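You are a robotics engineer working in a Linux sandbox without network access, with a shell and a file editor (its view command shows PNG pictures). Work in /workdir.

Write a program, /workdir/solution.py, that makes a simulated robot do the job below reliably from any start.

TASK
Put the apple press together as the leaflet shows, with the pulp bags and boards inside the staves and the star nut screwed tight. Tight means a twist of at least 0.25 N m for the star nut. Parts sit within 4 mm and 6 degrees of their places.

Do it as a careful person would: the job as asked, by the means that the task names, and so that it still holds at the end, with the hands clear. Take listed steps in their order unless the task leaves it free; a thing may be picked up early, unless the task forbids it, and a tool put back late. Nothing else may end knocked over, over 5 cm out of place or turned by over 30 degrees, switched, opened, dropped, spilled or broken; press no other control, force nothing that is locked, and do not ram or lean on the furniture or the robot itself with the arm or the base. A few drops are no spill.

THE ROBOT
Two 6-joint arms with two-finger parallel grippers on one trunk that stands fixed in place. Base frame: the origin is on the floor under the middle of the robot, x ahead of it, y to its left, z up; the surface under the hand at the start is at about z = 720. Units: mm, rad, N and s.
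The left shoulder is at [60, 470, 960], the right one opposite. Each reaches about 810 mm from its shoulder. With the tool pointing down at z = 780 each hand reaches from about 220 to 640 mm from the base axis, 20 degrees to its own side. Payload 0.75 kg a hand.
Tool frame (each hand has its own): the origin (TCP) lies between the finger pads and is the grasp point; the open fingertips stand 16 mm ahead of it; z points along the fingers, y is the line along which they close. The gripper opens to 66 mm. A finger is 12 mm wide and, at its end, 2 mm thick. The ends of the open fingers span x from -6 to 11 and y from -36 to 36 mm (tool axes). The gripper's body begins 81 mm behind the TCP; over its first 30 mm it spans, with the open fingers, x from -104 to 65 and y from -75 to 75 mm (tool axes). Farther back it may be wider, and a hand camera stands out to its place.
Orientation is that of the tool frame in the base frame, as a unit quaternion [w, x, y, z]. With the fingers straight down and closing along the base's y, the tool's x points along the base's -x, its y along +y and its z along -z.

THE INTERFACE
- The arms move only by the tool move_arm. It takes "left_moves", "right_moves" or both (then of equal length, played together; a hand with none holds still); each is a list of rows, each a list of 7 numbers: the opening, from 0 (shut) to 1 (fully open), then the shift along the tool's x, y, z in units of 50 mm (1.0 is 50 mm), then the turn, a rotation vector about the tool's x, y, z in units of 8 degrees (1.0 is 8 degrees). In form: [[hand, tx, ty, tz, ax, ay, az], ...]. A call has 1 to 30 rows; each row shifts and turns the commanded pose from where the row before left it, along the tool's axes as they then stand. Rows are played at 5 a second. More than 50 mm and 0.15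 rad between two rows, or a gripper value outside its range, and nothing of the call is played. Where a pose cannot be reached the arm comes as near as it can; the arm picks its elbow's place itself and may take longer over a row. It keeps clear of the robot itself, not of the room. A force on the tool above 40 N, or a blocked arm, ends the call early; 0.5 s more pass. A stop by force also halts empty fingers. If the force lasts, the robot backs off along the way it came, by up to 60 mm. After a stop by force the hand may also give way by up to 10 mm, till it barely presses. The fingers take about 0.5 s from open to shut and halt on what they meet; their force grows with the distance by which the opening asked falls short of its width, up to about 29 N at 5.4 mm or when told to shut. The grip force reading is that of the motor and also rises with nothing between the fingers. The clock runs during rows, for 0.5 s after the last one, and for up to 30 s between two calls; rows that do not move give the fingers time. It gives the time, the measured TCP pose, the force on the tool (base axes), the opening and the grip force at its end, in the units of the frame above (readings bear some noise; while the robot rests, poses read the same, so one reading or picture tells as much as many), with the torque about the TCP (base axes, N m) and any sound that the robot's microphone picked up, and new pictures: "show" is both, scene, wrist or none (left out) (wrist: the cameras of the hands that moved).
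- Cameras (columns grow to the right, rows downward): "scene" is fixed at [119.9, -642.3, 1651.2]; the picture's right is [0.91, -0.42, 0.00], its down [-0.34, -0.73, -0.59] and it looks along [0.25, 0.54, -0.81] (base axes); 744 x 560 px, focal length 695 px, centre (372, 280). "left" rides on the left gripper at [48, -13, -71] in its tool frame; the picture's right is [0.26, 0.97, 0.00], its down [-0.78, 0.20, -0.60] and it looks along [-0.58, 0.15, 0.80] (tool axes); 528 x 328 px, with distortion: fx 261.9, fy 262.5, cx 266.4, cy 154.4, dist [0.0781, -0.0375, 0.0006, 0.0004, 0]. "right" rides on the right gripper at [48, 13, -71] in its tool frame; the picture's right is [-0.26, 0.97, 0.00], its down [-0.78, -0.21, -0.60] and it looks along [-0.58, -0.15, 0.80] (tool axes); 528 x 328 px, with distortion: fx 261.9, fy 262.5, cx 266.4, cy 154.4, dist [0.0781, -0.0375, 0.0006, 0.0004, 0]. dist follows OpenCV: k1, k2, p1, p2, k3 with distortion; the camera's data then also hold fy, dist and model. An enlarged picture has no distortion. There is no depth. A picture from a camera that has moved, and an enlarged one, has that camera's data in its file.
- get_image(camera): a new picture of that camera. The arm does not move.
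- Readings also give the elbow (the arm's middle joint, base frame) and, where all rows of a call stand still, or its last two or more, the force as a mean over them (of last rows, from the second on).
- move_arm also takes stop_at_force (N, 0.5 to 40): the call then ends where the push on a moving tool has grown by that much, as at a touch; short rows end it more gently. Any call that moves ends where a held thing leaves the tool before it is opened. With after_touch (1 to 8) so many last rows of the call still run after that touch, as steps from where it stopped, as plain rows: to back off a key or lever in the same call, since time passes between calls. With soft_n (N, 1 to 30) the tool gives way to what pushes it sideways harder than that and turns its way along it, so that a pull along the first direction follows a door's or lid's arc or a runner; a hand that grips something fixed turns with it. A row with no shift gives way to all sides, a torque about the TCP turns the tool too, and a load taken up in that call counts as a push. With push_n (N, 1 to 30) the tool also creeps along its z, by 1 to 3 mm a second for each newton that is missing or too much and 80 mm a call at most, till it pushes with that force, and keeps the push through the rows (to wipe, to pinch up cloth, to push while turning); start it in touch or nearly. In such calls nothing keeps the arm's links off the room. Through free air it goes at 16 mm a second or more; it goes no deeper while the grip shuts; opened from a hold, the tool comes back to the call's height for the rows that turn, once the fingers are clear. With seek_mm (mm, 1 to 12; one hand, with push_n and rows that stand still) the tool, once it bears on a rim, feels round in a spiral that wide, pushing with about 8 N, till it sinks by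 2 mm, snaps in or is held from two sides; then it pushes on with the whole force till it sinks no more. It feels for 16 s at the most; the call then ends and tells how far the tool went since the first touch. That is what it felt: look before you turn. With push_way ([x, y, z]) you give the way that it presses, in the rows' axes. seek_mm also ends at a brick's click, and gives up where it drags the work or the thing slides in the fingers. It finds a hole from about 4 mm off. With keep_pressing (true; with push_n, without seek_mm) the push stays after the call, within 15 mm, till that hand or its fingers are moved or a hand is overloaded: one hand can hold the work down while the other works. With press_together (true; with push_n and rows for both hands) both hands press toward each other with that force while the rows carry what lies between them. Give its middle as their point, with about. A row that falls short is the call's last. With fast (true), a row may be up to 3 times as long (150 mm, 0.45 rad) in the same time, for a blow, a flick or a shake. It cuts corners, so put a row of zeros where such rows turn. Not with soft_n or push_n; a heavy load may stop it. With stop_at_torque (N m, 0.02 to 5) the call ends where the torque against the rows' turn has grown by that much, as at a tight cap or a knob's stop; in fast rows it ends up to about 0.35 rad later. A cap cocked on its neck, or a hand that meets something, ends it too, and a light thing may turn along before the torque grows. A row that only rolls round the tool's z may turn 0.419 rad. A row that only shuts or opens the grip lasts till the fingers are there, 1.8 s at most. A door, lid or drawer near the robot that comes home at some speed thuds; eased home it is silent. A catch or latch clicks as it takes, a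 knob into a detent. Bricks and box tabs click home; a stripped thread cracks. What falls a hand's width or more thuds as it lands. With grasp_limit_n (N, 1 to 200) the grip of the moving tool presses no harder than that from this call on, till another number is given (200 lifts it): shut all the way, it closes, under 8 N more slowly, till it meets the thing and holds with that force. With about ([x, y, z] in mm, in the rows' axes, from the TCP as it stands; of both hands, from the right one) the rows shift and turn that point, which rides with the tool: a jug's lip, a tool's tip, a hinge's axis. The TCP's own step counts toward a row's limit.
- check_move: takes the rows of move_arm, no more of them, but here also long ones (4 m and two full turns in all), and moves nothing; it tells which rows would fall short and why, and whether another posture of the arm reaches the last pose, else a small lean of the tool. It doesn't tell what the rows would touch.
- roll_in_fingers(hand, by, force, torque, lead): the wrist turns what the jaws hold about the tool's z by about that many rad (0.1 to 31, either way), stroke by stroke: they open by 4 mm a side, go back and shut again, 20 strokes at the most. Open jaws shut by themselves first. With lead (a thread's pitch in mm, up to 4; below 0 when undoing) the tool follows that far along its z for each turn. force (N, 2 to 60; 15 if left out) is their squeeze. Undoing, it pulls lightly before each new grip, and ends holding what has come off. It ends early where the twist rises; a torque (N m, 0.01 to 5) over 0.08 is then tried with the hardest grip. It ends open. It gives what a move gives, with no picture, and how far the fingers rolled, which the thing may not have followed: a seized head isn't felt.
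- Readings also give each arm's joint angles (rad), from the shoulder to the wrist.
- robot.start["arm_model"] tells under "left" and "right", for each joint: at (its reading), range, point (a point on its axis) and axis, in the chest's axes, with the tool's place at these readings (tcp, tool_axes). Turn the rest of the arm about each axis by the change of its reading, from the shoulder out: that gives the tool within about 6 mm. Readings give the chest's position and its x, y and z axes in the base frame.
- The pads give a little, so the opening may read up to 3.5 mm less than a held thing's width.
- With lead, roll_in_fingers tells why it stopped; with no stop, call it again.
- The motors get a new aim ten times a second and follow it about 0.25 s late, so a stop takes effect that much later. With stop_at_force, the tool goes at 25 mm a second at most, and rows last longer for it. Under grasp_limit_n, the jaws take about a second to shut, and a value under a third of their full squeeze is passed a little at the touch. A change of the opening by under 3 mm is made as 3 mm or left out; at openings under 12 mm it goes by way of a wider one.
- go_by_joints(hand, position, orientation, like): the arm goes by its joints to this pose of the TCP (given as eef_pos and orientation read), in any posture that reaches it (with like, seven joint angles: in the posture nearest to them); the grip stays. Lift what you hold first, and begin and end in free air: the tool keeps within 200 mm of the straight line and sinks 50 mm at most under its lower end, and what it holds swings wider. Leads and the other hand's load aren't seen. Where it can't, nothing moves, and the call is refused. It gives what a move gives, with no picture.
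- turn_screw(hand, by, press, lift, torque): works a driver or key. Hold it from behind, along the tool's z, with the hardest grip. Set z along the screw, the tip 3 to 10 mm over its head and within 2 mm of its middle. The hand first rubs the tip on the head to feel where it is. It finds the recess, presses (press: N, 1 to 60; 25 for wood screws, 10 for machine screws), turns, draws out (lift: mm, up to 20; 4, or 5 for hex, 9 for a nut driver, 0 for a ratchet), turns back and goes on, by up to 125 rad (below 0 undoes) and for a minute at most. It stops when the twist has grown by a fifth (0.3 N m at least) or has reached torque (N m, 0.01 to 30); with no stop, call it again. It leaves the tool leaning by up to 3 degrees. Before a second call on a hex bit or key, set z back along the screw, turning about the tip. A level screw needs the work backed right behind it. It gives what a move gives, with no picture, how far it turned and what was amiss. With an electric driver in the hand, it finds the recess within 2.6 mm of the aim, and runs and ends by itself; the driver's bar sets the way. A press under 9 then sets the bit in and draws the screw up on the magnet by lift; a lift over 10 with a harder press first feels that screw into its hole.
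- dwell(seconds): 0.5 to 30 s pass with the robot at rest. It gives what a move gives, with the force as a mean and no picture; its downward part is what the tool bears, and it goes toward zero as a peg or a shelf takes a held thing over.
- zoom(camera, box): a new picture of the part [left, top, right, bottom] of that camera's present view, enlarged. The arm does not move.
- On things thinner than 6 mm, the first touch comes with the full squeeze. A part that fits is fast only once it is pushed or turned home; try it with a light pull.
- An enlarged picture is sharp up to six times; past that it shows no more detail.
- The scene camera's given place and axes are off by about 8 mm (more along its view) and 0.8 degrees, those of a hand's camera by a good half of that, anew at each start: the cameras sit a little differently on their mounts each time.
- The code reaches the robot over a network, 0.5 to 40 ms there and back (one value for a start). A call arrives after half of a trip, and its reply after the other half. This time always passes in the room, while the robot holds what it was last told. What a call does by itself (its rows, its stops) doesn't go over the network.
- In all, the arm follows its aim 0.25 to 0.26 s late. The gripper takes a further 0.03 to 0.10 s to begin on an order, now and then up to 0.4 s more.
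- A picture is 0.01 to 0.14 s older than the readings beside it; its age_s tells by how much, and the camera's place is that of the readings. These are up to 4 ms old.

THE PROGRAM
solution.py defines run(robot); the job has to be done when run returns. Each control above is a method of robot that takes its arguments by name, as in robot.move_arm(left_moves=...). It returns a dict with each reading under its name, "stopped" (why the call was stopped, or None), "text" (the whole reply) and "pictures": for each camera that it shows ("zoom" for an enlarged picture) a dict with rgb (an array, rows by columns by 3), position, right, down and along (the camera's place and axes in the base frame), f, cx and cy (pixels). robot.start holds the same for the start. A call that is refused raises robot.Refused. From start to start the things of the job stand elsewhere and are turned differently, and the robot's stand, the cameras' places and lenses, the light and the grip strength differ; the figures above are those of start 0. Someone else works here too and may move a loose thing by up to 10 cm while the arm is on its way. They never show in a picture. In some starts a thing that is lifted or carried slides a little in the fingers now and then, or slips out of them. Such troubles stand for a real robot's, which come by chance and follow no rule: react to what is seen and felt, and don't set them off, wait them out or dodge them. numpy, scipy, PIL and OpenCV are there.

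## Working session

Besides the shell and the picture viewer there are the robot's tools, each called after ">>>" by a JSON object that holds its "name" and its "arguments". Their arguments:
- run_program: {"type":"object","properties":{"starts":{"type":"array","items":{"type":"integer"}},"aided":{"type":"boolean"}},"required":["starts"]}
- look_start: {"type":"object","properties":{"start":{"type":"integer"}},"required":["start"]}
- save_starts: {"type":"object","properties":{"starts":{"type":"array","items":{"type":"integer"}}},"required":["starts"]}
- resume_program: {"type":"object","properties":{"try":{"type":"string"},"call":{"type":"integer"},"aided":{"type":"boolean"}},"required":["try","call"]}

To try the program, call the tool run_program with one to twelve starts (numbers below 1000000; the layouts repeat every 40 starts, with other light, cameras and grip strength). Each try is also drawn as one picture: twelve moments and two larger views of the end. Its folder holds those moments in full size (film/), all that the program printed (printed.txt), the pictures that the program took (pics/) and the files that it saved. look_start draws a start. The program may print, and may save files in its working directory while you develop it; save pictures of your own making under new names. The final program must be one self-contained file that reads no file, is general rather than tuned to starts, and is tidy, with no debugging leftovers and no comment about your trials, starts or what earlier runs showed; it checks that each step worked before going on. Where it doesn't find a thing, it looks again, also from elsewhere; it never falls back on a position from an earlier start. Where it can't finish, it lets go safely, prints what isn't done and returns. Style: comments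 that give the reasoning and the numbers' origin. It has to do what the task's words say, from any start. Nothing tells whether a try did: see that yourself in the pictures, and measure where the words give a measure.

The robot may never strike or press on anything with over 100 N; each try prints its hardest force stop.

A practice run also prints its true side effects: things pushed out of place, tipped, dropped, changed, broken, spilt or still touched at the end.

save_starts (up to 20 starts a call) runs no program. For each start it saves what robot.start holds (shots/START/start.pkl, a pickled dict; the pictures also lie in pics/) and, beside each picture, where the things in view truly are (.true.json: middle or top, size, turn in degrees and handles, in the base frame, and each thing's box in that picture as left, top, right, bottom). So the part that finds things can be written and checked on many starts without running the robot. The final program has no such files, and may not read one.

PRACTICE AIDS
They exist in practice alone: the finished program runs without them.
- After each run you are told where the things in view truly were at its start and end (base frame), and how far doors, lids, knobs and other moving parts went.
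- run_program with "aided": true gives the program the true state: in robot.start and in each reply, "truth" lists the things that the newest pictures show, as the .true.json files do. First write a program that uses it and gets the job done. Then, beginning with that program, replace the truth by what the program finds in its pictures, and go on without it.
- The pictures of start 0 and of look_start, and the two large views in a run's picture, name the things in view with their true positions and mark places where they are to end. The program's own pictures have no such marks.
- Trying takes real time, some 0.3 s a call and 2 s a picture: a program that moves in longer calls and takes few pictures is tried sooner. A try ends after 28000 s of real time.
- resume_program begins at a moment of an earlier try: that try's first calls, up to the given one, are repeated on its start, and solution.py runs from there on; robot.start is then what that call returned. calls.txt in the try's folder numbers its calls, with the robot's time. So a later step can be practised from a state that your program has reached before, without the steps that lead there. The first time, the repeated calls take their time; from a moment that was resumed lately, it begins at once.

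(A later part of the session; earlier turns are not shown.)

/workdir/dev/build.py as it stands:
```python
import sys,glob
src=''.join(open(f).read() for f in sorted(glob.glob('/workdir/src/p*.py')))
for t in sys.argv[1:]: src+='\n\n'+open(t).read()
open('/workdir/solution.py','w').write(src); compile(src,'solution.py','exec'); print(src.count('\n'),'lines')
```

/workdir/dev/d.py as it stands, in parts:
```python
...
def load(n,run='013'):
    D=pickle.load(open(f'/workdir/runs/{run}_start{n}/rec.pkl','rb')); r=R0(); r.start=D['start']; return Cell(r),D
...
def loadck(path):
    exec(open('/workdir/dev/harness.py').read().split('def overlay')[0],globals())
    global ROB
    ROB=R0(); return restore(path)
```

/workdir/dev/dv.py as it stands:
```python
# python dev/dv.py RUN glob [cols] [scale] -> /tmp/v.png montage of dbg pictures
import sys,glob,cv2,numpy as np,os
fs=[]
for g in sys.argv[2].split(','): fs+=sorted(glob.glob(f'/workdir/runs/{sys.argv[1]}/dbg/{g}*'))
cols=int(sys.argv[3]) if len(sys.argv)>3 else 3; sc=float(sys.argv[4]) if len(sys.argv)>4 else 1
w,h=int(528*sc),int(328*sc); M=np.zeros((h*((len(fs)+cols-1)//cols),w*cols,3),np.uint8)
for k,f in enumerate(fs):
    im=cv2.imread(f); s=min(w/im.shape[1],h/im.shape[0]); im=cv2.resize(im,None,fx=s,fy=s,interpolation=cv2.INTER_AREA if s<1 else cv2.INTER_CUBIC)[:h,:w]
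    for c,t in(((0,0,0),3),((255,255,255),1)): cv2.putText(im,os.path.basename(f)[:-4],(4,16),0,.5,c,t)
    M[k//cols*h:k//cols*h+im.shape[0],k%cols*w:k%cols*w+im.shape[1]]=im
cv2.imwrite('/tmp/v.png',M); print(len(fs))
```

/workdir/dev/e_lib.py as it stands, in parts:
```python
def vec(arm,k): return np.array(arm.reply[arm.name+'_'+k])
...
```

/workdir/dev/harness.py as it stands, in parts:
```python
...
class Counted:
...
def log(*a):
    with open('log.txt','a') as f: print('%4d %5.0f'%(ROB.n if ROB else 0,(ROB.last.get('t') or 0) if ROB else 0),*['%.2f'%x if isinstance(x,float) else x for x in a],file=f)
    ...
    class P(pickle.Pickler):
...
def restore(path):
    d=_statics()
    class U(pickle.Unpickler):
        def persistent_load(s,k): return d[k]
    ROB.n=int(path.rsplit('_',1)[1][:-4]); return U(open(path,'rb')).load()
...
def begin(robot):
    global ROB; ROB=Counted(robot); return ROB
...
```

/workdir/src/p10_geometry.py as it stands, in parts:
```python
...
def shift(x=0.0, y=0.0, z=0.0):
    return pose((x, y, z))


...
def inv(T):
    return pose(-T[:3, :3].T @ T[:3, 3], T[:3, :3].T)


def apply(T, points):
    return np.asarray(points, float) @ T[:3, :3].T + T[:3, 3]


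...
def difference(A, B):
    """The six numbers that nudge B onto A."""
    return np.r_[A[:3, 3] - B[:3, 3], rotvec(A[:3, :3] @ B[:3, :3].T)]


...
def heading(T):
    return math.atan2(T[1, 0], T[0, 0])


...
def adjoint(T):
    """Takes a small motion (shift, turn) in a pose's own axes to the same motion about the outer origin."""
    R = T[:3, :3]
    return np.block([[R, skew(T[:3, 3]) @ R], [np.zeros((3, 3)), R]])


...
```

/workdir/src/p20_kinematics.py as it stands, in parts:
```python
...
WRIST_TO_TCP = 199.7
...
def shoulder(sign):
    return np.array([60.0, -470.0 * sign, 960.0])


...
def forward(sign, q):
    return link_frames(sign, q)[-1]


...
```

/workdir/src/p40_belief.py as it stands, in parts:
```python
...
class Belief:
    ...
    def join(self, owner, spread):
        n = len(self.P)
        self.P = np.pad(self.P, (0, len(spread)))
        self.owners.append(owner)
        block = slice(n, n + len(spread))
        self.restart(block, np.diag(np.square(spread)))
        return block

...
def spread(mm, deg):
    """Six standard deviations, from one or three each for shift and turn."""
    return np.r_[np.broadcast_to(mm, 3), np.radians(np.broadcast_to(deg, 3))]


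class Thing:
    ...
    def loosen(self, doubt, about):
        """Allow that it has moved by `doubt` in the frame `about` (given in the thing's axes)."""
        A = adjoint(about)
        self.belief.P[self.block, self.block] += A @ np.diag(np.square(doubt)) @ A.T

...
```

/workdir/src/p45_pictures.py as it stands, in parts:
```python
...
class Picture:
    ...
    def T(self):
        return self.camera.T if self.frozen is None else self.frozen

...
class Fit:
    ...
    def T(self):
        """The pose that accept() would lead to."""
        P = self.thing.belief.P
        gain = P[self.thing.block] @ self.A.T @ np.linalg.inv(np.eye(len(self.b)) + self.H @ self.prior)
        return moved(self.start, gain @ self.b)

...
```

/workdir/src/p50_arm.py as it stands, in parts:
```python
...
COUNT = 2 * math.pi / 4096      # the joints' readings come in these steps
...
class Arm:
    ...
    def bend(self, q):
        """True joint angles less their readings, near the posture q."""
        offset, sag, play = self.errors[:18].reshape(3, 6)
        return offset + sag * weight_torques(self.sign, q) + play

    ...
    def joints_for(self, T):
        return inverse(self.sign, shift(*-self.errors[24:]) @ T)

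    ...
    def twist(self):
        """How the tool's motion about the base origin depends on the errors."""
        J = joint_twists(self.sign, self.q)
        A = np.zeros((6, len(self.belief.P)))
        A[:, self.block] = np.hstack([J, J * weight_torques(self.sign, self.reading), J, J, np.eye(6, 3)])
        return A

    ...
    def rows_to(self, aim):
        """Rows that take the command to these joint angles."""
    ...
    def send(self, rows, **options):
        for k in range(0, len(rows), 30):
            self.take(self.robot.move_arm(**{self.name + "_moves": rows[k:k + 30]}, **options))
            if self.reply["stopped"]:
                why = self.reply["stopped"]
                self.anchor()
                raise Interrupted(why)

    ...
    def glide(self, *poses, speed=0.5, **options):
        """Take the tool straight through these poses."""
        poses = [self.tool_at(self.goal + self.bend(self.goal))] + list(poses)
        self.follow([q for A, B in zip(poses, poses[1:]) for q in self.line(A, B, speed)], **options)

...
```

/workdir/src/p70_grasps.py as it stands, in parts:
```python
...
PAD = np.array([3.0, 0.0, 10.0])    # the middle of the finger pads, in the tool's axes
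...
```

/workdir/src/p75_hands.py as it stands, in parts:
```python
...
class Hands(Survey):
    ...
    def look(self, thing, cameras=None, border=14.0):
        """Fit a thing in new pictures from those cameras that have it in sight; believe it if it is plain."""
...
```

```bash
cd /workdir; cat runs/016_start0/log.txt | cut -c1-200 | grep -v 'fit [0-9]* pan'; ls runs/016_start0
```

```text
 156   249 plan board right 1.55 tilt 16.00 [26.64 28.39 19.29]
 158     0   fit 1 board r like 0.56 score 0.80 col 1.00 n 47 surp 0.6 moved [-0.7   0.23 -0.02] [-0.   -0.01  0.24]
 160   255   home_in right before [3.4  1.45 4.01] after [2.2  0.66 2.36] [ 0.14 -0.65 -0.04] counts [ 0.27 -3.07  0.12  0.49 -4.61 -0.85]
 161   256   home_in right before [2.2  0.66 2.36] after [ 0.01  0.55 -1.35] [ 0.12  0.06 -0.36] counts [ 0.27  1.93  0.13  2.49 -2.6   2.15]
 162   258   opening 0 -> 40.30 grip 28.7 force [-4.3 -1.2  1.2]
 164   260 taken width 40.30 expected 40.79
 167     0   fit 2 board lr like 0.62 score 0.79 col 0.68 n 144 surp 2.9 moved [1.56 0.78 0.02] [-0.32 -0.79  2.24]
 167     0 high True off [-1.78 -0.23  1.25] [ 0.79 -0.19  2.53] in hand vs plan [-0.24 -0.56 -0.86] [-0.11 -0.42 -2.41]
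 168   265 low off [ 2.03 -0.44 -0.32] [ 0.02 -0.34  0.04]
 169   267   home_in right before [-0.42 -1.9  -0.15] after [-0.05 -1.25  0.03] [-0.22 -0.06  0.1 ] counts [-0.36 -1.4   2.09 -2.33  0.56 -0.82]
 170   269   home_in right before [-0.05 -1.25  0.03] after [-0.75 -1.21 -2.52] [-0.21  0.2  -0.07] counts [-0.36  0.6   4.09 -0.33 -1.44  0.18]
 171   270   home_in right before [-0.75 -1.21 -2.52] after [-0.54  0.17 -1.3 ] [0.01 0.3  0.2 ] counts [-0.36  2.6  -1.91  2.67  2.56 -2.82]
 172   272   home_in right before [-0.54  0.17 -1.3 ] after [1.14 0.32 2.18] [ 0.23 -0.29 -0.26] counts [-0.36 -2.4   0.09 -0.32 -2.43  2.18]
 174     0   fit 3 board lr like 0.49 score 0.78 col 0.71 n 145 surp 1.8 moved [-0.01  0.09  0.1 ] [-0.02  0.    0.07]
 174     0 low off [-1.15  0.96  2.42] [ 0.29  0.26 -0.12]
 175   274   home_in right before [0.81 1.01 2.44] after [ 0.26  0.53 -0.5 ] [-0.25  0.01 -0.05] counts [ 1.09  3.09 -5.25 -3.08  3.47  3.48]
 177     0   fit 4 board lr like 0.51 score 0.78 col 0.71 n 144 surp 2.5 moved [-0.01  0.01 -0.02] [-0.03 -0.07  0.01]
 177     0 low off [-1.03 -0.39 -0.64] [ 0.02 -0.26  0.04]
 178   275 lowered 2 off [-1.1  -0.38  1.66] [-0.    0.13  0.26] force [0.2 1.3 6.4] w 40.30
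 179   277   opening 45.79 -> 46.30 grip 0.0 force [2.5 2.4 0.5]
 183     0   fit 6 board lr like 0.54 score 0.75 col 0.65 n 143 surp 1.9 moved [ 0.4  -0.35 -0.65] [-0.39 -0.76  0.51]
 184     0 placed True off [-0.75  0.02  1.01] [ 0.76 -0.26  0.76] truth (array([  0.,  30., 123.]), 0.0, 0)
 184     0 CHECKPOINT board
 184     0 plan board right 1.32 tilt 24.00 [-17.33  29.17  20.86]
 186     0   fit 7 board r like 0.64 score 0.79 col 0.99 n 95 surp 1.6 moved [-0.47  1.19  0.8 ] [-0.25 -0.52  0.16]
 188   286   home_in right before [ 2.86 -0.72  2.5 ] after [ 2.36 -1.55  0.89] [-0.01 -0.19 -0.3 ] counts [-2.02  1.38 -4.94 -1.67  1.5   2.6 ]
 189   288   home_in right before [ 2.36 -1.55  0.89] after [-0.51  1.08 -0.86] [ 0.07 -0.08  0.23] counts [ 0.98  0.38  2.06  2.33 -3.5  -3.4 ]
 190   289   opening 0 -> 41.30 grip 28.8 force [-4.4 -0.5  1.9]
 192   292 taken width 41.30 expected 42.35
 195     0   fit 8 board lr like 0.67 score 0.80 col 0.77 n 182 surp 2.9 moved [ 0.64 -0.22 -0.92] [-0.33 -1.18 -3.1 ]
 195     0 high True off [-1.39  2.85 -2.76] [-0.55  0.77 -2.68] in hand vs plan [ 1.08 -0.67 -0.62] [2.33 0.49 2.39]
 196   300 low off [-0.12  0.41  0.96] [ 0.3  -0.05  0.08]
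 198     0   fit 9 board lr like 0.54 score 0.76 col 0.83 n 170 surp 2.6 moved [-0.01  0.26 -0.25] [-0.01  0.18 -0.09]
 198     0 low off [0.57 0.98 0.71] [ 0.54 -0.03 -0.  ]
 199   302   home_in right before [-0.78  0.56  0.97] after [-1.39  0.53  0.68] [0.28 0.08 0.28] counts [ 0.34 -1.79  2.62  4.88 -0.39 -5.55]
 200   303   home_in right before [-1.39  0.53  0.68] after [ 0.63 -0.17 -0.95] [-0.07 -0.1  -0.47] counts [ 0.33  0.21  1.63 -2.13 -4.39  5.45]
 201   305   home_in right before [ 0.63 -0.17 -0.95] after [-0.55  0.83  1.31] [-0.11 -0.34  0.23] counts [ 2.33 -1.79 -0.37 -4.14 -0.39  1.44]
 202   307   home_in right before [-0.55  0.83  1.31] after [ 1.04 -1.35 -0.74] [-0.01  0.32 -0.36] counts [-2.68  1.21 -0.37  1.85  1.61  1.44]
 204     0   fit 10 board lr like 0.58 score 0.77 col 0.85 n 168 surp 1.4 moved [ 0.03  0.15 -0.11] [ 0.    0.07 -0.02]
 204     0 low off [-1.17 -1.13 -0.86] [ 0.37 -0.01 -0.4 ]
 205   308 lowered 2 off [ 1.48 -0.42  1.5 ] [-0.11 -0.26  0.09] force [ 0.1 -1.1  5.4] w 41.30
 206   310   opening 47.35 -> 47.30 grip 0.0 force [3.5 2.4 1.5]
 209     0   fit 11 board lr like 0.61 score 0.79 col 0.81 n 186 surp 1.1 moved [-0.39  0.24 -0.57] [-0.55 -0.05  0.33]
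 210     0 placed True off [ 1.72 -0.03  0.93] [-0.16  0.29  0.42] truth (array([  0.,  30., 123.]), 0.0, 0)
 210     0 CHECKPOINT board
 210     0 plan stave left 1.12 tilt 32.00 [ -0.    -2.76 122.07]
 213     0   fit 12 stave l like 0.73 score 0.86 col 1.00 n 47 surp 1.2 moved [ 1.54  0.71 -0.68] [-0.01  0.07  0.07]
 215   324   home_in left before [-1.44  0.11  0.25] after [ 0.52  0.69 -0.34] [-0.03 -0.12  0.15] counts [-1.42 -0.03  0.85 -0.79 -1.67  1.52]
 216   325   opening 0 -> 8.80 grip 29.6 force [ 0.6 -2.4  6.1]
 218   328 taken width 8.80 expected 10
 225     0   fit 15 stave slr like 0.78 score 0.82 col 0.99 n 346 surp 1.9 moved [ 2.17 -4.46 -0.71] [-2.07 -1.39  0.58]
 225     0 high True off [-1.15  5.9   2.2 ] [2.83 0.3  0.78] in hand vs plan [-2.29  0.14  1.58] [-0.51 -2.3  -0.33]
 226   343 low off [0.27 0.89 1.92] [ 0.22 -0.08 -0.22]
 227   344   home_in left before [ 0.14 -0.42  1.92] after [ 0.3  -0.    0.11] [-0.15 -0.25  0.18] counts [ 0.35 -2.06  4.59 -1.53 -6.15  1.92]
 228   346   home_in left before [ 0.3  -0.    0.11] after [0.51 0.16 0.25] [ 0.02  0.02 -0.05] counts [-0.65  0.94 -2.4   0.46  1.85 -1.09]
 229   348   home_in left before [0.51 0.16 0.25] after [ 0.27  0.41 -0.35] [ 0.1   0.04 -0.12] counts [-0.66  0.94 -1.4   0.46  1.85 -2.09]
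 230   350   home_in left before [ 0.27  0.41 -0.35] after [-0.12 -0.28 -1.35] [-0.09 -0.11 -0.03] counts [ 0.34 -0.06  3.6   0.46 -5.15 -1.09]
 233     0   fit 16 stave slr like 0.64 score 0.79 col 0.97 n 230 surp 0.8 moved [-0.07 -0.13  0.01] [-0.06  0.04  0.07]
 233     0 low off [ 0.3   0.72 -1.2 ] [ 0.2  -0.    0.03]
 234   352   home_in left before [-0.1  -0.41 -1.2 ] after [0.28 0.11 0.44] [0.23 0.03 0.04] counts [ 0.26  1.7  -4.99 -2.93  5.12  2.35]
 235   353   home_in left before [0.28 0.11 0.44] after [-0.38 -0.26  0.39] [-0.11 -0.03 -0.03] counts [ 0.25 -1.3   2.01  1.06 -1.88 -0.65]
 236   355   home_in left before [-0.38 -0.26  0.39] after [-0.99  0.88 -4.1 ] [ 0.41  0.33 -0.03] counts [ 0.25  2.7   2.02 -0.95  1.13  0.35]
 237   357   home_in left before [-0.99  0.88 -4.1 ] after [ 1.35 -0.7   3.15] [-0.28 -0.25 -0.06] counts [-0.75 -0.3  -4.98  1.05  1.13 -1.65]
 240     0   fit 17 stave slr like 0.64 score 0.80 col 0.97 n 244 surp 1.0 moved [ 0.   -0.01  0.02] [-0.02  0.01  0.01]
 240     0 low off [-1.25  2.22  3.47] [ 0.42  0.07 -0.04]
 240     0 CHECKPOINT hover
 241   358 lowered -12 off [-0.14  2.77 17.5 ] [ 0.72 -0.18  0.3 ] force [ 1.2 -0.4  7. ] w 8.80
 244     0   fit 18 stave slr like 0.58 score 0.76 col 0.96 n 216 surp 3.0 moved [-0.19  0.16  0.04] [0.03 0.07 0.05]
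 244     0 off [ 0.27  2.16 17.38] [ 0.59 -0.29  0.33]
 245   360 lowered 2 off [ 0.29  1.51 -0.48] [ 0.33 -0.17  0.34] force [ 0.8 -1.1  2.5] w 8.80
 246   361   opening 16 -> 15.90 grip 0.1 force [-2.2  3.1  3.1]
 250     0   fit 19 stave slr like 0.61 score 0.79 col 0.98 n 197 surp 1.7 moved [-0.79  0.79  0.42] [-0.17 -0.2   0.34]
 251     0 placed True off [ 0.58  0.44 -0.06] [ 0.58 -0.08  0.68] truth (array([-31.,  52.,  90.]), 210.0, 0)
 251     0 CHECKPOINT stave
calls.txt
ck_184.pkl
ck_210.pkl
ck_240.pkl
ck_251.pkl
dbg
film
film.png
log.txt
pics
printed.txt
solution.py
```

```bash
cd /workdir; cat dev/servo.py | cut -c1-220
cat > dev/t_e3.py <<'EOF'
def run(robot):
    r=begin(robot); c=restore('/workdir/runs/016_start0/ck_240.pkl'); arm=c.arms[0]; D=[]
    try:
        arm.glide(shift(z=130)@arm.tool)
        a0=arm.aim.copy()
        def step(tag,*counts):
            rows=[]
            for k in counts: rows+=arm.rows_to(a0+np.array(k)*COUNT)
            arm.send(rows); D.append((tag,(arm.aim-a0)/COUNT,(arm.reading-a0)/COUNT)); log(tag,(arm.aim-a0)/COUNT,(arm.reading-arm.aim)/COUNT,vec(arm,'wrist_force'))
        o=np.ones(6)
        for k in list(range(1,26))+list(range(24,-6,-1)): step('creep',k*o)
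        for rep in range(3):
            for n,v in ((10,3),(5,6),(2,15),(20,1.5)):
                for s in (1,-1):
                    step('ramp %d x %.1f %+d'%(n,v,s),*[-30*s*o]*3+[(-30+v*(k+1))*s*o for k in range(n)])
        step('rest',0*o); step('rest',0*o,0*o,0*o,0*o,0*o,0*o,0*o,0*o)
    except Exception: log(traceback.format_exc()); print('FAILED')
    pickle.dump(D,open('D.pkl','wb'))
EOF
python dev/build.py dev/harness.py dev/e_lib.py dev/t_e3.py
```

```text
exec(open('/workdir/dev/kin1.py').read().rsplit("\nif __name__",1)[0])
ns={}; exec(open('/workdir/dev/lib0.py').read(),ns)
def jacobian(side,q):
    F,ax,T=chain(side,q); J=np.zeros((6,6))
    for j in range(6): a=F[j][:3,:3]@ax[j]; J[:,j]=np.r_[np.cross(a,T[:3,3]-F[j][:3,3]),a]
    return J,T
for run in ['009_start0','008_start2','008_start15']:
  P=pickle.load(open(f'/workdir/runs/{run}/cal.pkl','rb'))
  for side in ['left','right']:
    S=[]; last=None; dd=[]
    for d in P['D']:
        if d['side']!=side or d.get('what')=='hand' or d.get('what')=='fingers': continue
        r=d['read']; q=q6(r,side); J,T=jacobian(side,q); J2=J.copy(); J2[:3]/=1000
        tau=J2.T@np.r_[r[side+'_wrist_force'],r[side+'_wrist_torque']]
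        S.append((q,pose(*d['cmd']),tau,grav(side,q),J,T)); dd.append(difference(q2T(r,side),T))
    T0=q2T(P['start'],side)
    def dq(x):
        C=nudged(T0,x)@inv(T0); return np.array([np.linalg.solve(s[4],difference(C@s[1],s[5])) for s in S])
    tau=np.array([s[2] for s in S]); g=np.array([s[3] for s in S])
    def fit(x):
        e=dq(x); co=[]; res=[]
        for j in range(6):
            A=np.c_[tau[:,j],g[:,j]] if j in(1,2,3,4) else tau[:,j:j+1]
            c=np.linalg.lstsq(A,e[:,j],rcond=None)[0]; co.append(c); res.append(e[:,j]-A@c)
        return co,np.array(res)
    r=least_squares(lambda x:fit(x)[1].ravel(),np.zeros(6),x_scale=[5]*3+[.01]*3,loss='soft_l1',f_scale=0.002); co,res=fit(r.x)
    print(run,side,r.x[:3],np.degrees(r.x[3:]),'mrad/Nm',[np.round(c*1000,2) for c in co],'res',res.std(1)*1000,'\n  tau max',np.percentile(abs(tau),85,axis=0),'dq lo/hi',np.percentile(dq(r.x),[10,90],axis=0).T.round(4).
1982 lines
```

>>> {"name": "resume_program", "arguments": {"try": "016_start0", "call": 240}}

```text
start 0: the program ran to its end; ended at 481 s after 82 calls; force stops 0; side effects: press stave is still touched; picture: runs/017_start0/film.png
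truly, at the start (base frame, mm): apple press pan middle [442.0, -40.0, 810.0], turned -90.0 degrees; oak stave middle [329.0, 339.0, 789.0], turned -88.0 degrees; oak stave middle [330.0, 295.0, 789.0], turned -88.0 degrees; oak stave middle [332.0, 251.0, 789.0], turned -88.0 degrees; oak stave middle [334.0, 207.0, 789.0], turned -88.0 degrees; oak stave middle [335.0, 163.0, 789.0], turned -88.0 degrees; oak stave middle [337.0, 119.0, 789.0], turned -88.0 degrees; oak stave middle [391.0, 341.0, 789.0], turned -88.0 degrees; oak stave middle [392.0, 297.0, 789.0], turned -88.0 degrees; oak stave middle [394.0, 253.0, 789.0], turned -88.0 degrees; oak stave middle [396.0, 209.0, 789.0], turned -88.0 degrees; oak stave middle [397.0, 165.0, 789.0], turned -88.0 degrees; oak stave middle [399.0, 121.0, 789.0], turned -88.0 degrees; basket hoop middle [513.0, 311.0, 751.0], turned 115.0 degrees; pulp bag middle [328.0, -243.0, 771.0], turned -90.0 degrees; half-round pressing board middle [521.0, -243.0, 737.0], turned -90.0 degrees
truly, at the end (base frame, mm): apple press pan middle [442.0, -40.0, 810.0], turned -90.0 degrees; oak stave middle [329.0, 339.0, 789.0], turned -88.0 degrees; oak stave middle [504.0, -6.0, 950.0], turned 119.0 degrees; oak stave middle [332.0, 251.0, 789.0], turned -88.0 degrees; oak stave middle [334.0, 207.0, 789.0], turned -88.0 degrees; oak stave middle [335.0, 163.0, 789.0], turned -88.0 degrees; oak stave middle [337.0, 119.0, 789.0], turned -88.0 degrees; oak stave middle [391.0, 341.0, 789.0], turned -88.0 degrees; oak stave middle [392.0, 297.0, 789.0], turned -88.0 degrees; oak stave middle [394.0, 253.0, 789.0], turned -88.0 degrees; oak stave middle [396.0, 209.0, 789.0], turned -88.0 degrees; oak stave middle [397.0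, 165.0, 789.0], turned -88.0 degrees; oak stave middle [399.0, 121.0, 789.0], turned -88.0 degrees; basket hoop middle [513.0, 311.0, 751.0], turned 115.0 degrees; pulp bag middle [481.0, -40.0, 792.0], turned -89.0 degrees; half-round pressing board middle [486.0, -41.0, 843.0], turned -94.0 degrees
```

```bash
cd /workdir; python - <<'EOF'
import pickle,numpy as np
np.set_printoptions(precision=1,suppress=True,linewidth=200)
D=pickle.load(open('runs/017_start0/D.pkl','rb'))
C=[d for d in D if d[0]=='creep']
print('aim',[int(round(d[1][0])) for d in C])
for j in range(6): print(j,' '.join('%d'%round(d[2][j]-C[0][2][j]) for d in C),' first lag',(C[0][2]-C[0][1])[j].round(1))
R=[d for d in D if d[0]!='creep']
for d in sorted(R,key=lambda d:(d[0][-2:],d[0])): print(d[0],d[2]-d[1])
EOF
tail -2 runs/017_start0/log.txt | cut -c1-200
```

```text
aim [1, 2, 3, 4, 5, 6, 7, 8, 9, 10, 11, 12, 13, 14, 15, 16, 17, 18, 19, 20, 21, 22, 23, 24, 25, 24, 23, 22, 21, 20, 19, 18, 17, 16, 15, 14, 13, 12, 11, 10, 9, 8, 7, 6, 5, 4, 3, 2, 1, 0, -1, -2, -3, -4, -5]
0 0 0 1 2 4 6 6 6 7 7 10 11 13 13 13 15 16 16 17 17 19 21 22 23 24 24 24 24 23 23 21 18 18 16 16 15 13 13 13 13 13 11 10 9 7 6 6 4 2 2 1 0 -1 -2 -4  first lag -0.6
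1 0 7 3 3 3 6 7 6 3 17 15 29 20 22 23 23 27 43 38 32 31 55 46 34 35 40 38 56 66 69 69 69 69 68 67 66 65 63 61 59 59 57 55 55 52 50 49 47 44 43 43 44 43 42 41  first lag -22.9
2 0 -9 5 16 14 9 25 11 51 -3 0 -27 -6 -5 0 21 -6 -37 -26 -7 11 -35 -21 12 11 -9 -3 -33 -52 -52 -52 -52 -53 -53 -54 -54 -55 -54 -53 -49 -50 -50 -53 -53 -47 -49 -50 -52 -48 -49 -54 -59 -61 -61 -59  first lag 64.8
3 0 0 0 5 3 3 6 6 8 11 9 9 9 9 11 11 11 18 18 19 19 18 20 21 23 23 21 21 21 20 20 20 20 20 19 17 17 13 12 9 5 5 4 3 4 5 0 0 0 0 -4 -5 -5 -5 -6  first lag 0.1
4 0 8 0 -3 -3 3 -4 3 -15 16 15 29 18 20 22 11 28 44 39 32 23 54 41 28 29 39 35 54 56 54 53 53 50 49 49 47 46 45 44 41 39 38 38 37 33 32 30 31 29 28 26 29 28 26 23  first lag -29.5
5 0 1 1 1 1 4 4 7 7 7 10 15 15 16 16 15 19 21 20 22 22 26 26 24 26 26 26 28 26 26 26 24 21 20 19 19 16 16 15 15 15 15 12 11 9 5 5 5 5 1 1 3 1 0 -2  first lag -5.2
ramp 10 x 3.0 +1 [ -0.6  36.1 -23.2  -2.9  16.5   1.8]
ramp 10 x 3.0 +1 [ -1.6 -38.9 100.8  -1.9 -45.5  -8.2]
ramp 10 x 3.0 +1 [ -1.6 -62.9 148.8   1.1 -70.5 -12.2]
ramp 2 x 15.0 +1 [  0.4 -39.9 102.8  -1.9 -47.5  -9.2]
ramp 2 x 15.0 +1 [  0.4 -35.9  98.8  -0.9 -42.5  -9.2]
ramp 2 x 15.0 +1 [  1.4 -53.9 135.8  -2.9 -64.5 -12.2]
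ramp 20 x 1.5 +1 [ -1.6 -28.9  79.8  -0.9 -34.5  -7.2]
ramp 20 x 1.5 +1 [ -1.6 -50.9 122.8  -0.9 -57.5 -12.2]
ramp 20 x 1.5 +1 [ -1.6 -58.9 144.8   1.1 -70.5 -14.2]
ramp 5 x 6.0 +1 [ -0.6 -26.9  79.8  -1.9 -38.5  -9.2]
ramp 5 x 6.0 +1 [ -0.6 -41.9 105.8   1.1 -47.5  -8.2]
ramp 5 x 6.0 +1 [ -0.6 -59.9 140.8  -0.9 -66.5 -12.2]
ramp 10 x 3.0 -1 [  0.4 -10.9  50.8   3.1 -20.5  -4.2]
ramp 10 x 3.0 -1 [  0.4 -24.9 100.8   3.1 -47.5  -7.2]
ramp 10 x 3.0 -1 [ -0.6 -45.9 148.8   4.1 -72.5 -10.2]
ramp 2 x 15.0 -1 [  0.4 -18.9  93.8   1.1 -43.5  -3.2]
ramp 2 x 15.0 -1 [ -3.6 -33.9 134.8   4.1 -56.5 -10.2]
ramp 2 x 15.0 -1 [ -3.6 -43.9 142.8   5.1 -64.5 -10.2]
ramp 20 x 1.5 -1 [  1.4 -28.9 115.8   3.1 -56.5  -8.2]
ramp 20 x 1.5 -1 [ -0.6 -24.9 103.8   3.1 -45.5  -8.2]
ramp 20 x 1.5 -1 [ -0.6 -39.9 132.8   4.1 -60.5 -12.2]
ramp 5 x 6.0 -1 [  0.4 -18.9  79.8   3.1 -34.5  -6.2]
ramp 5 x 6.0 -1 [ -0.6 -36.9 115.8   5.1 -51.5  -8.2]
ramp 5 x 6.0 -1 [ -1.6 -39.9 149.8   6.1 -66.5 -15.2]
rest [ -0.6 -39.9 132.8   4.1 -60.5 -12.2]
rest [ -0.6 -41.9 133.8   4.1 -60.5 -12.2]
 321   479 rest [0. 0. 0. 0. 0. 0.] [ -0.61 -39.87 132.75   4.08 -60.51 -12.24] [ 7.6 -8.5  2.1]
 322   481 rest [0. 0. 0. 0. 0. 0.] [ -0.61 -41.87 133.75   4.08 -60.51 -12.24] [ 7.4 -7.   1.8]
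```

```bash
cd /workdir; sed -n '241,246p' runs/017_start0/calls.txt | cut -c1-300; cat > /tmp/a.py <<'EOF'
exec(open('/workdir/dev/d.py').read())
c=loadck('/workdir/runs/016_start0/ck_240.pkl'); a=c.arms[0]
print(a.reading,a.aim,a.q); q=a.joints_for(shift(z=130)@a.tool); print(q, q-a.bend(q), a.bend(q)); print(a.trim/COUNT)
w=forward(-1,q)@shift(z=-WRIST_TO_TCP); print(np.linalg.norm(w[:3,3]-shoulder(-1)))
import pickle; s=pickle.load(open('/workdir/shots/0/start.pkl','rb')); print([(j['at'],j['range']) for j in s['arm_model']['left']['joints']] if 'joints' in s['arm_model']['left'] else s['arm_model']['left'])
EOF
python /tmp/a.py
```

```text
241 359.3 s move_arm
242 360.0 s move_arm
243 360.7 s move_arm
244 361.6 s move_arm
245 362.5 s move_arm
246 363.2 s move_arm
[ 0.79  0.82  0.91  0.17  0.89 -0.35] [ 0.79  0.82  0.91  0.17  0.88 -0.35] [ 0.78  0.82  0.91  0.18  0.91 -0.35]
[ 0.78  0.97  0.2   0.14  1.47 -0.25] [ 0.79  0.97  0.19  0.13  1.45 -0.26] [-0.01 -0.    0.    0.01  0.02  0.  ]
[[ 0.03 -0.23 -1.03  2.19  2.96  2.41]
 [ 0.33  0.35 -1.17 -2.46  1.29  0.83]]
605.8532368636959
{'at': [1.0636, 0.3372, 0.0, 1.0945, -0.00017, 1.72648, 1.05889], 'range': [[-3.05433, 3.05433], [-1.81514, 1.22173], [0.0, 0.0], [0.03491, 3.10669], [-3.05433, 3.05433], [-1.8326, 2.19911], [-3.05433, 3.05433]], 'point': [[60.0, 470.0, -48.0], [60.0, 470.0, 0.0], [60.0, 470.0, 0.0], [135.5, 334.1, 263.4], [231.7, 161.0, 291.1], [279.8, 74.4, 305.0], [279.0, 75.9, 200.2]], 'axis': [[0.0, 0.0, -1.0], [0.8741, 0.4857, 0.0], [0.0, 0.0, 0.0], [0.8741, 0.4857, 0.0], [-0.481, 0.8657, -0.1386], [0.8741, 0.4858, 0.0002], [0.0079, -0.0146, 0.9999]], 'slides': [False, False, False, False, False, False, False], 'tcp': [278.3, 77.3, 105.3], 'tool_axes': [[-1.0, 0.0038, 0.0072], [0.0039, 0.9999, 0.0146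], [-0.0071, 0.0146, -0.9999]]}
```

```bash
cd /workdir; cat > dev/t_e3.py <<'EOF'
def run(robot):
    r=begin(robot); c=restore('/workdir/runs/016_start0/ck_240.pkl'); arm=c.arms[0]; th=arm.load; tr=c.tr; G=tr.goal
    def at(x,y,z,**k): arm.glide(G@shift(x,y,z)@inv(th.local),**k)
    def o(): d=difference(th.T,G); R=G[:3,:3]; return R.T@d[:3],np.degrees(R.T@d[3:])
    try:
        log('x axis radial?',(inv(c.pan.T)@G)[:2,0],(inv(c.pan.T)@G)[:2,3])
        for x,y in ((0,0),(1,0),(-1,0),(2,0),(-2,0),(0,2),(0,-2),(3,0),(-3,0),(0,3),(0,-3),(2,2),(-2,-2),(0,4.5),(0,-4.5),(0,0)):
            at(x,y,30,speed=.3,gain=0); at(x,y,22,speed=.15,gain=.3); a=o()
            at(x,y,11,speed=.1,gain=0); b=o(); f=vec(arm,'wrist_force')
            if b[0][2]>15.5:
                log((x,y),'above',a[0],'CAUGHT',*b,f); at(x,y,5,speed=.1,gain=0); b=o(); log('     harder',*b,vec(arm,'wrist_force'))
            else: log((x,y),'above',a[0],'in',*b,f)
            if b[0][2]<15.5: at(0,0,0,speed=.1,gain=0); log('     home',*o(),vec(arm,'wrist_force'))
            at(0,0,26,speed=.2,gain=0); l0=th.local; th.loosen(spread(.5,1),inv(th.local)@shift(*PAD)); c.look(th); d=difference(th.local,l0); log('     slip',d[:3],np.degrees(d[3:]))
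    except Exception: log(traceback.format_exc()); print('FAILED')
EOF
python dev/build.py dev/harness.py dev/e_lib.py dev/t_e3.py
```

```text
1979 lines
```

>>> {"name": "resume_program", "arguments": {"try": "016_start0", "call": 240}}

```text
start 0: the program ran to its end; ended at 471 s after 129 calls; force stops 0; side effects: press stave is still touched; picture: runs/018_start0/film.png
truly, at the start (base frame, mm): apple press pan middle [442.0, -40.0, 810.0], turned -90.0 degrees; oak stave middle [329.0, 339.0, 789.0], turned -88.0 degrees; oak stave middle [330.0, 295.0, 789.0], turned -88.0 degrees; oak stave middle [332.0, 251.0, 789.0], turned -88.0 degrees; oak stave middle [334.0, 207.0, 789.0], turned -88.0 degrees; oak stave middle [335.0, 163.0, 789.0], turned -88.0 degrees; oak stave middle [337.0, 119.0, 789.0], turned -88.0 degrees; oak stave middle [391.0, 341.0, 789.0], turned -88.0 degrees; oak stave middle [392.0, 297.0, 789.0], turned -88.0 degrees; oak stave middle [394.0, 253.0, 789.0], turned -88.0 degrees; oak stave middle [396.0, 209.0, 789.0], turned -88.0 degrees; oak stave middle [397.0, 165.0, 789.0], turned -88.0 degrees; oak stave middle [399.0, 121.0, 789.0], turned -88.0 degrees; basket hoop middle [513.0, 311.0, 751.0], turned 115.0 degrees; pulp bag middle [328.0, -243.0, 771.0], turned -90.0 degrees; half-round pressing board middle [521.0, -243.0, 737.0], turned -90.0 degrees
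truly, at the end (base frame, mm): apple press pan middle [442.0, -40.0, 810.0], turned -90.0 degrees; oak stave middle [329.0, 339.0, 789.0], turned -88.0 degrees; oak stave middle [510.0, -11.0, 838.0], turned 119.0 degrees; oak stave middle [332.0, 251.0, 789.0], turned -88.0 degrees; oak stave middle [334.0, 207.0, 789.0], turned -88.0 degrees; oak stave middle [335.0, 163.0, 789.0], turned -88.0 degrees; oak stave middle [337.0, 119.0, 789.0], turned -88.0 degrees; oak stave middle [391.0, 341.0, 789.0], turned -88.0 degrees; oak stave middle [392.0, 297.0, 789.0], turned -88.0 degrees; oak stave middle [394.0, 253.0, 789.0], turned -88.0 degrees; oak stave middle [396.0, 209.0, 789.0], turned -88.0 degrees; oak stave middle [397.0, 165.0, 789.0], turned -88.0 degrees; oak stave middle [399.0, 121.0, 789.0], turned -88.0 degrees; basket hoop middle [513.0, 311.0, 751.0], turned 115.0 degrees; pulp bag middle [481.0, -40.0, 792.0], turned -90.0 degrees; half-round pressing board middle [483.0, -40.0, 843.0], turned -90.0 degrees
```

```bash
cd /workdir; grep -v ' fit ' runs/018_start0/log.txt | cut -c11-150 | sed 's/  */ /g'
```

```text
 x axis radial? [ 0.5 -0.87] [-30.49 53.15]
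 (0, 0) above [ 0.23 0.81 22.37] CAUGHT [ 1. 5. 20.35] [ 1.11 -0.07 0.28] [ 1.5 -1.4 8.2]
 harder [ 0.07 9.4 19.79] [1.99 0.12 0.25] [ 2.4 -3.2 11.5]
 slip [ 9.71 -0.75 -5.12] [ 0.13 5.35 -0.61]
 (1, 0) above [ 0.54 0.39 23.6 ] CAUGHT [ 0.16 3.25 16.7 ] [ 0.74 -0.18 0.37] [ 1.7 -1.7 8.1]
 harder [-0.2 5.8 16.11] [ 1.27 -0.18 0.56] [-1.3 1.6 8.8]
 slip [ 3.69 0.14 -2.96] [-0.05 2.49 0.1 ]
 (-1, 0) above [ 0.03 -1.36 20.6 ] CAUGHT [ 0.24 2.43 17.24] [ 0.41 -0.24 0.34] [-0.7 0.8 6.5]
 harder [-0.73 6.21 17.32] [ 1.21 -0.08 0.43] [-3.3 1.4 9.6]
 slip [ 3.55 -0.12 -3.17] [ 0.07 2.49 -0.1 ]
 (2, 0) above [ 2.08 0.08 22.98] CAUGHT [ 1.69 3.01 17.5 ] [ 0.62 -0.12 0.24] [1. 0.9 6.7]
 harder [ 1.62 5.64 17.22] [ 1.21 -0.17 0.38] [0.1 0.6 9.9]
 slip [ 3.76 0.51 -3.54] [-0.13 2.56 0.25]
 (-2, 0) above [-1.4 -0.33 21.05] CAUGHT [-2.09 3.52 17.7 ] [ 0.67 -0.22 0.25] [-0.3 0.6 6.5]
 harder [-2.02 6.68 17.85] [ 1.39 -0.37 0.52] [-1.1 -0.4 10.8]
 slip [ 3.47 -0.37 -3.71] [ 0.19 2.64 -0.12]
 (0, 2) above [ 0.39 2.73 22.6 ] CAUGHT [-0.38 4.53 17.8 ] [ 0.65 -0.14 0.12] [-1.3 2.2 7.1]
 harder [-0.75 7.67 17.77] [1.25 0. 0.29] [-2.4 2.3 9. ]
 slip [ 3.81 0.28 -4.71] [-0.15 2.99 0.12]
 (0, -2) above [-0.51 -3.15 20.6 ] in [ 0.07 -0.95 11.73] [ 0.21 -0.23 0.08] [ 1. -0.5 2.2]
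 home [-0.82 -0.67 -0.08] [-0.18 -0.24 0.21] [-6.6 6.1 3.8]
 slip [ 0.05 0.15 -0.22] [-0.2 0.04 0.05]
 (3, 0) above [ 1.38 0.55 22.3 ] CAUGHT [ 0.87 3.37 18.9 ] [0.83 0.12 0.34] [0.3 1.1 7.6]
 harder [ 2. 6.3 18.11] [ 1.38 -0.13 0.58] [-1.9 2.6 11.2]
 slip [ 3.28 0.48 -4.13] [-0.14 2.73 0.05]
 (-3, 0) above [-3.13 0.78 21.97] CAUGHT [-2.53 2.3 17.87] [ 0.49 -0.24 0.24] [-1.5 0.7 7.1]
 harder [-2.19 5.33 17.43] [ 1.14 -0.58 0.6 ] [-0.5 0.2 9.4]
 slip [ 1.12 -0.35 -1.62] [ 0.2 1.05 -0.06]
 (0, 3) above [-1.46 2.67 22.14] CAUGHT [-2.51 6.78 20.54] [1. 0.16 0.24] [-0.1 1.2 6.4]
 harder [-3.3 9.49 19.96] [1.59 0.21 0.41] [-1.6 1.9 10.4]
 slip [ 1.11 0.24 -1.82] [-0.12 0.96 0.12]
 (0, -3) above [-0.2 -3.1 21.19] in [-0.57 -2.82 12.6 ] [ 0.05 -0.28 0.42] [ 2.1 -2.3 2.7]
 home [-0.97 0.34 1.23] [ 0.01 -0.12 -0.06] [-5.4 5.4 2.3]
 slip [ 0.7 -0.44 -0.87] [-0.02 0.46 -0.29]
 (2, 2) above [ 1.2 1.42 22.64] CAUGHT [ 1.03 5.49 19.54] [ 0.9 -0.18 0.15] [-0.6 1.8 7.3]
 harder [0.25 3.86 9.3 ] [0.4 0.04 0.05] [ 2.3 -2.1 2.5]
 home [0.6 2.3 3.85] [0.26 0.01 0.07] [ 2. -1.9 2.3]
 slip [ 0.18 0.35 -0.6 ] [-0.02 0.43 0.16]
 (-2, -2) above [-1.86 -3.11 21.23] in [-1.39 -1.6 10.84] [-0.05 -0.3 0.24] [-0.6 -0.5 2.2]
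 home [-0.76 0.98 1.54] [ 0.13 -0.23 -0.01] [-6.1 5.4 3.9]
 slip [ 0.54 0.28 -0.88] [-0.15 0.55 0.14]
 (0, 4.5) above [-0.91 4.36 23.1 ] CAUGHT [-1.8 7.66 19.82] [0.77 0.11 0.09] [-1.7 1.6 8. ]
 harder [-1.64 10.48 19.47] [ 1.42 -0.11 0.32] [-1.2 1.5 10.9]
 slip [ 1.4 -0.01 -2.37] [ 0.08 1.32 -0.02]
 (0, -4.5) above [-2.21 -6.15 20.83] CAUGHT [-2.92 -2.43 19.15] [0.58 0.02 0.4 ] [-1.8 2.3 8.8]
 harder [-1.48 1.15 19.15] [ 1.32 -0.06 0.48] [-1.2 1.2 10.5]
 slip [ 2.49 -0.58 -4.26] [ 0.14 2.51 -0.32]
 (0, 0) above [-1.18 -0.67 23.06] in [-1.43 -0.69 10.77] [0.02 0. 0.33] [1. 0.1 1.3]
 home [-0.31 -2.14 0.09] [-0.33 -0.5 0.11] [-2.5 2.4 4.3]
 slip [-0.07 0.17 0.06] [ 0.01 -0.13 0.23]
```

```bash
cd /workdir; ls runs/018_start0/dbg | head -12; python dev/dv.py 016_start0 '0240*,0244*' 3 1.0
```

```text
0248_001_stave_l.jpg
0248_001_stave_r.jpg
0248_001_stave_s.jpg
0256_002_stave_l.jpg
0256_002_stave_r.jpg
0256_002_stave_s.jpg
0264_003_stave_l.jpg
0264_003_stave_r.jpg
0264_003_stave_s.jpg
0272_004_stave_l.jpg
0272_004_stave_r.jpg
0272_004_stave_s.jpg
6
```

View /tmp/v.png

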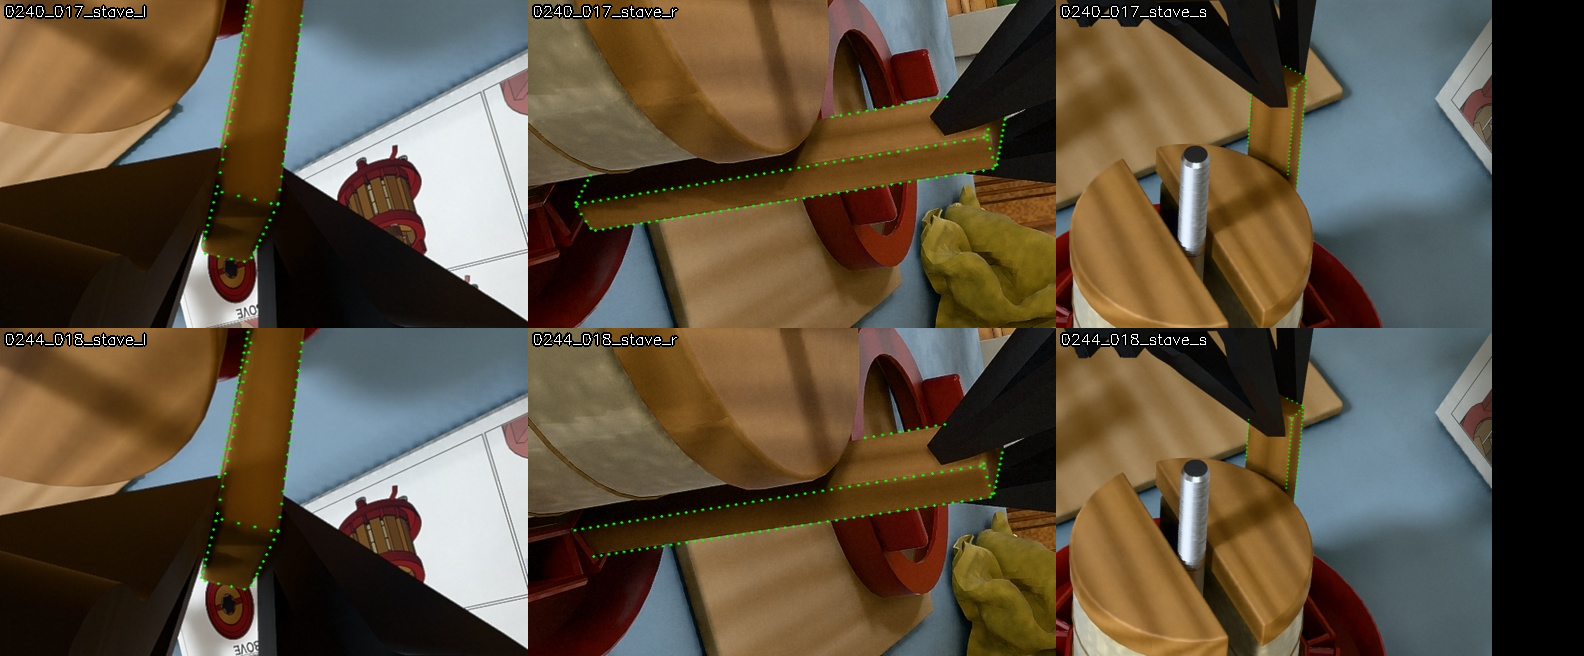

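```bash
cd /workdir; cat > /tmp/a.py <<'EOF'
exec(open('/workdir/dev/d.py').read())
c=loadck('/workdir/runs/016_start0/ck_240.pkl'); a=c.arms[0]; th=a.load; G=c.tr.goal
A=adjoint(inv(th.T))@(th.twist()-c.pan.twist()); S=A@c.belief.P@A.T; print('sigma tip',np.sqrt(np.diag(S))[:3],np.degrees(np.sqrt(np.diag(S))[3:]))
for cam in (c.scene,a.camera,c.arms[1].camera): print(cam.name,apply(inv(G),cam.T[:3,3]))
print(c.pan.T[:3,3],math.degrees(heading(c.pan.T)),'G',G[:3,3])
EOF
python /tmp/a.py; python dev/dv.py 016_start0 '022[0-5]*' 3 0.9
```

```text
sigma tip [0.32 0.34 0.34] [0.13 0.1  0.19]
scene [644.38 354.3  900.44]
left [  5.44 -68.45 184.78]
right [148.84 240.27 213.11]
[450.78 -38.8  720.41] -89.80322865695784 G [503.85  -8.13 750.35]
5
```

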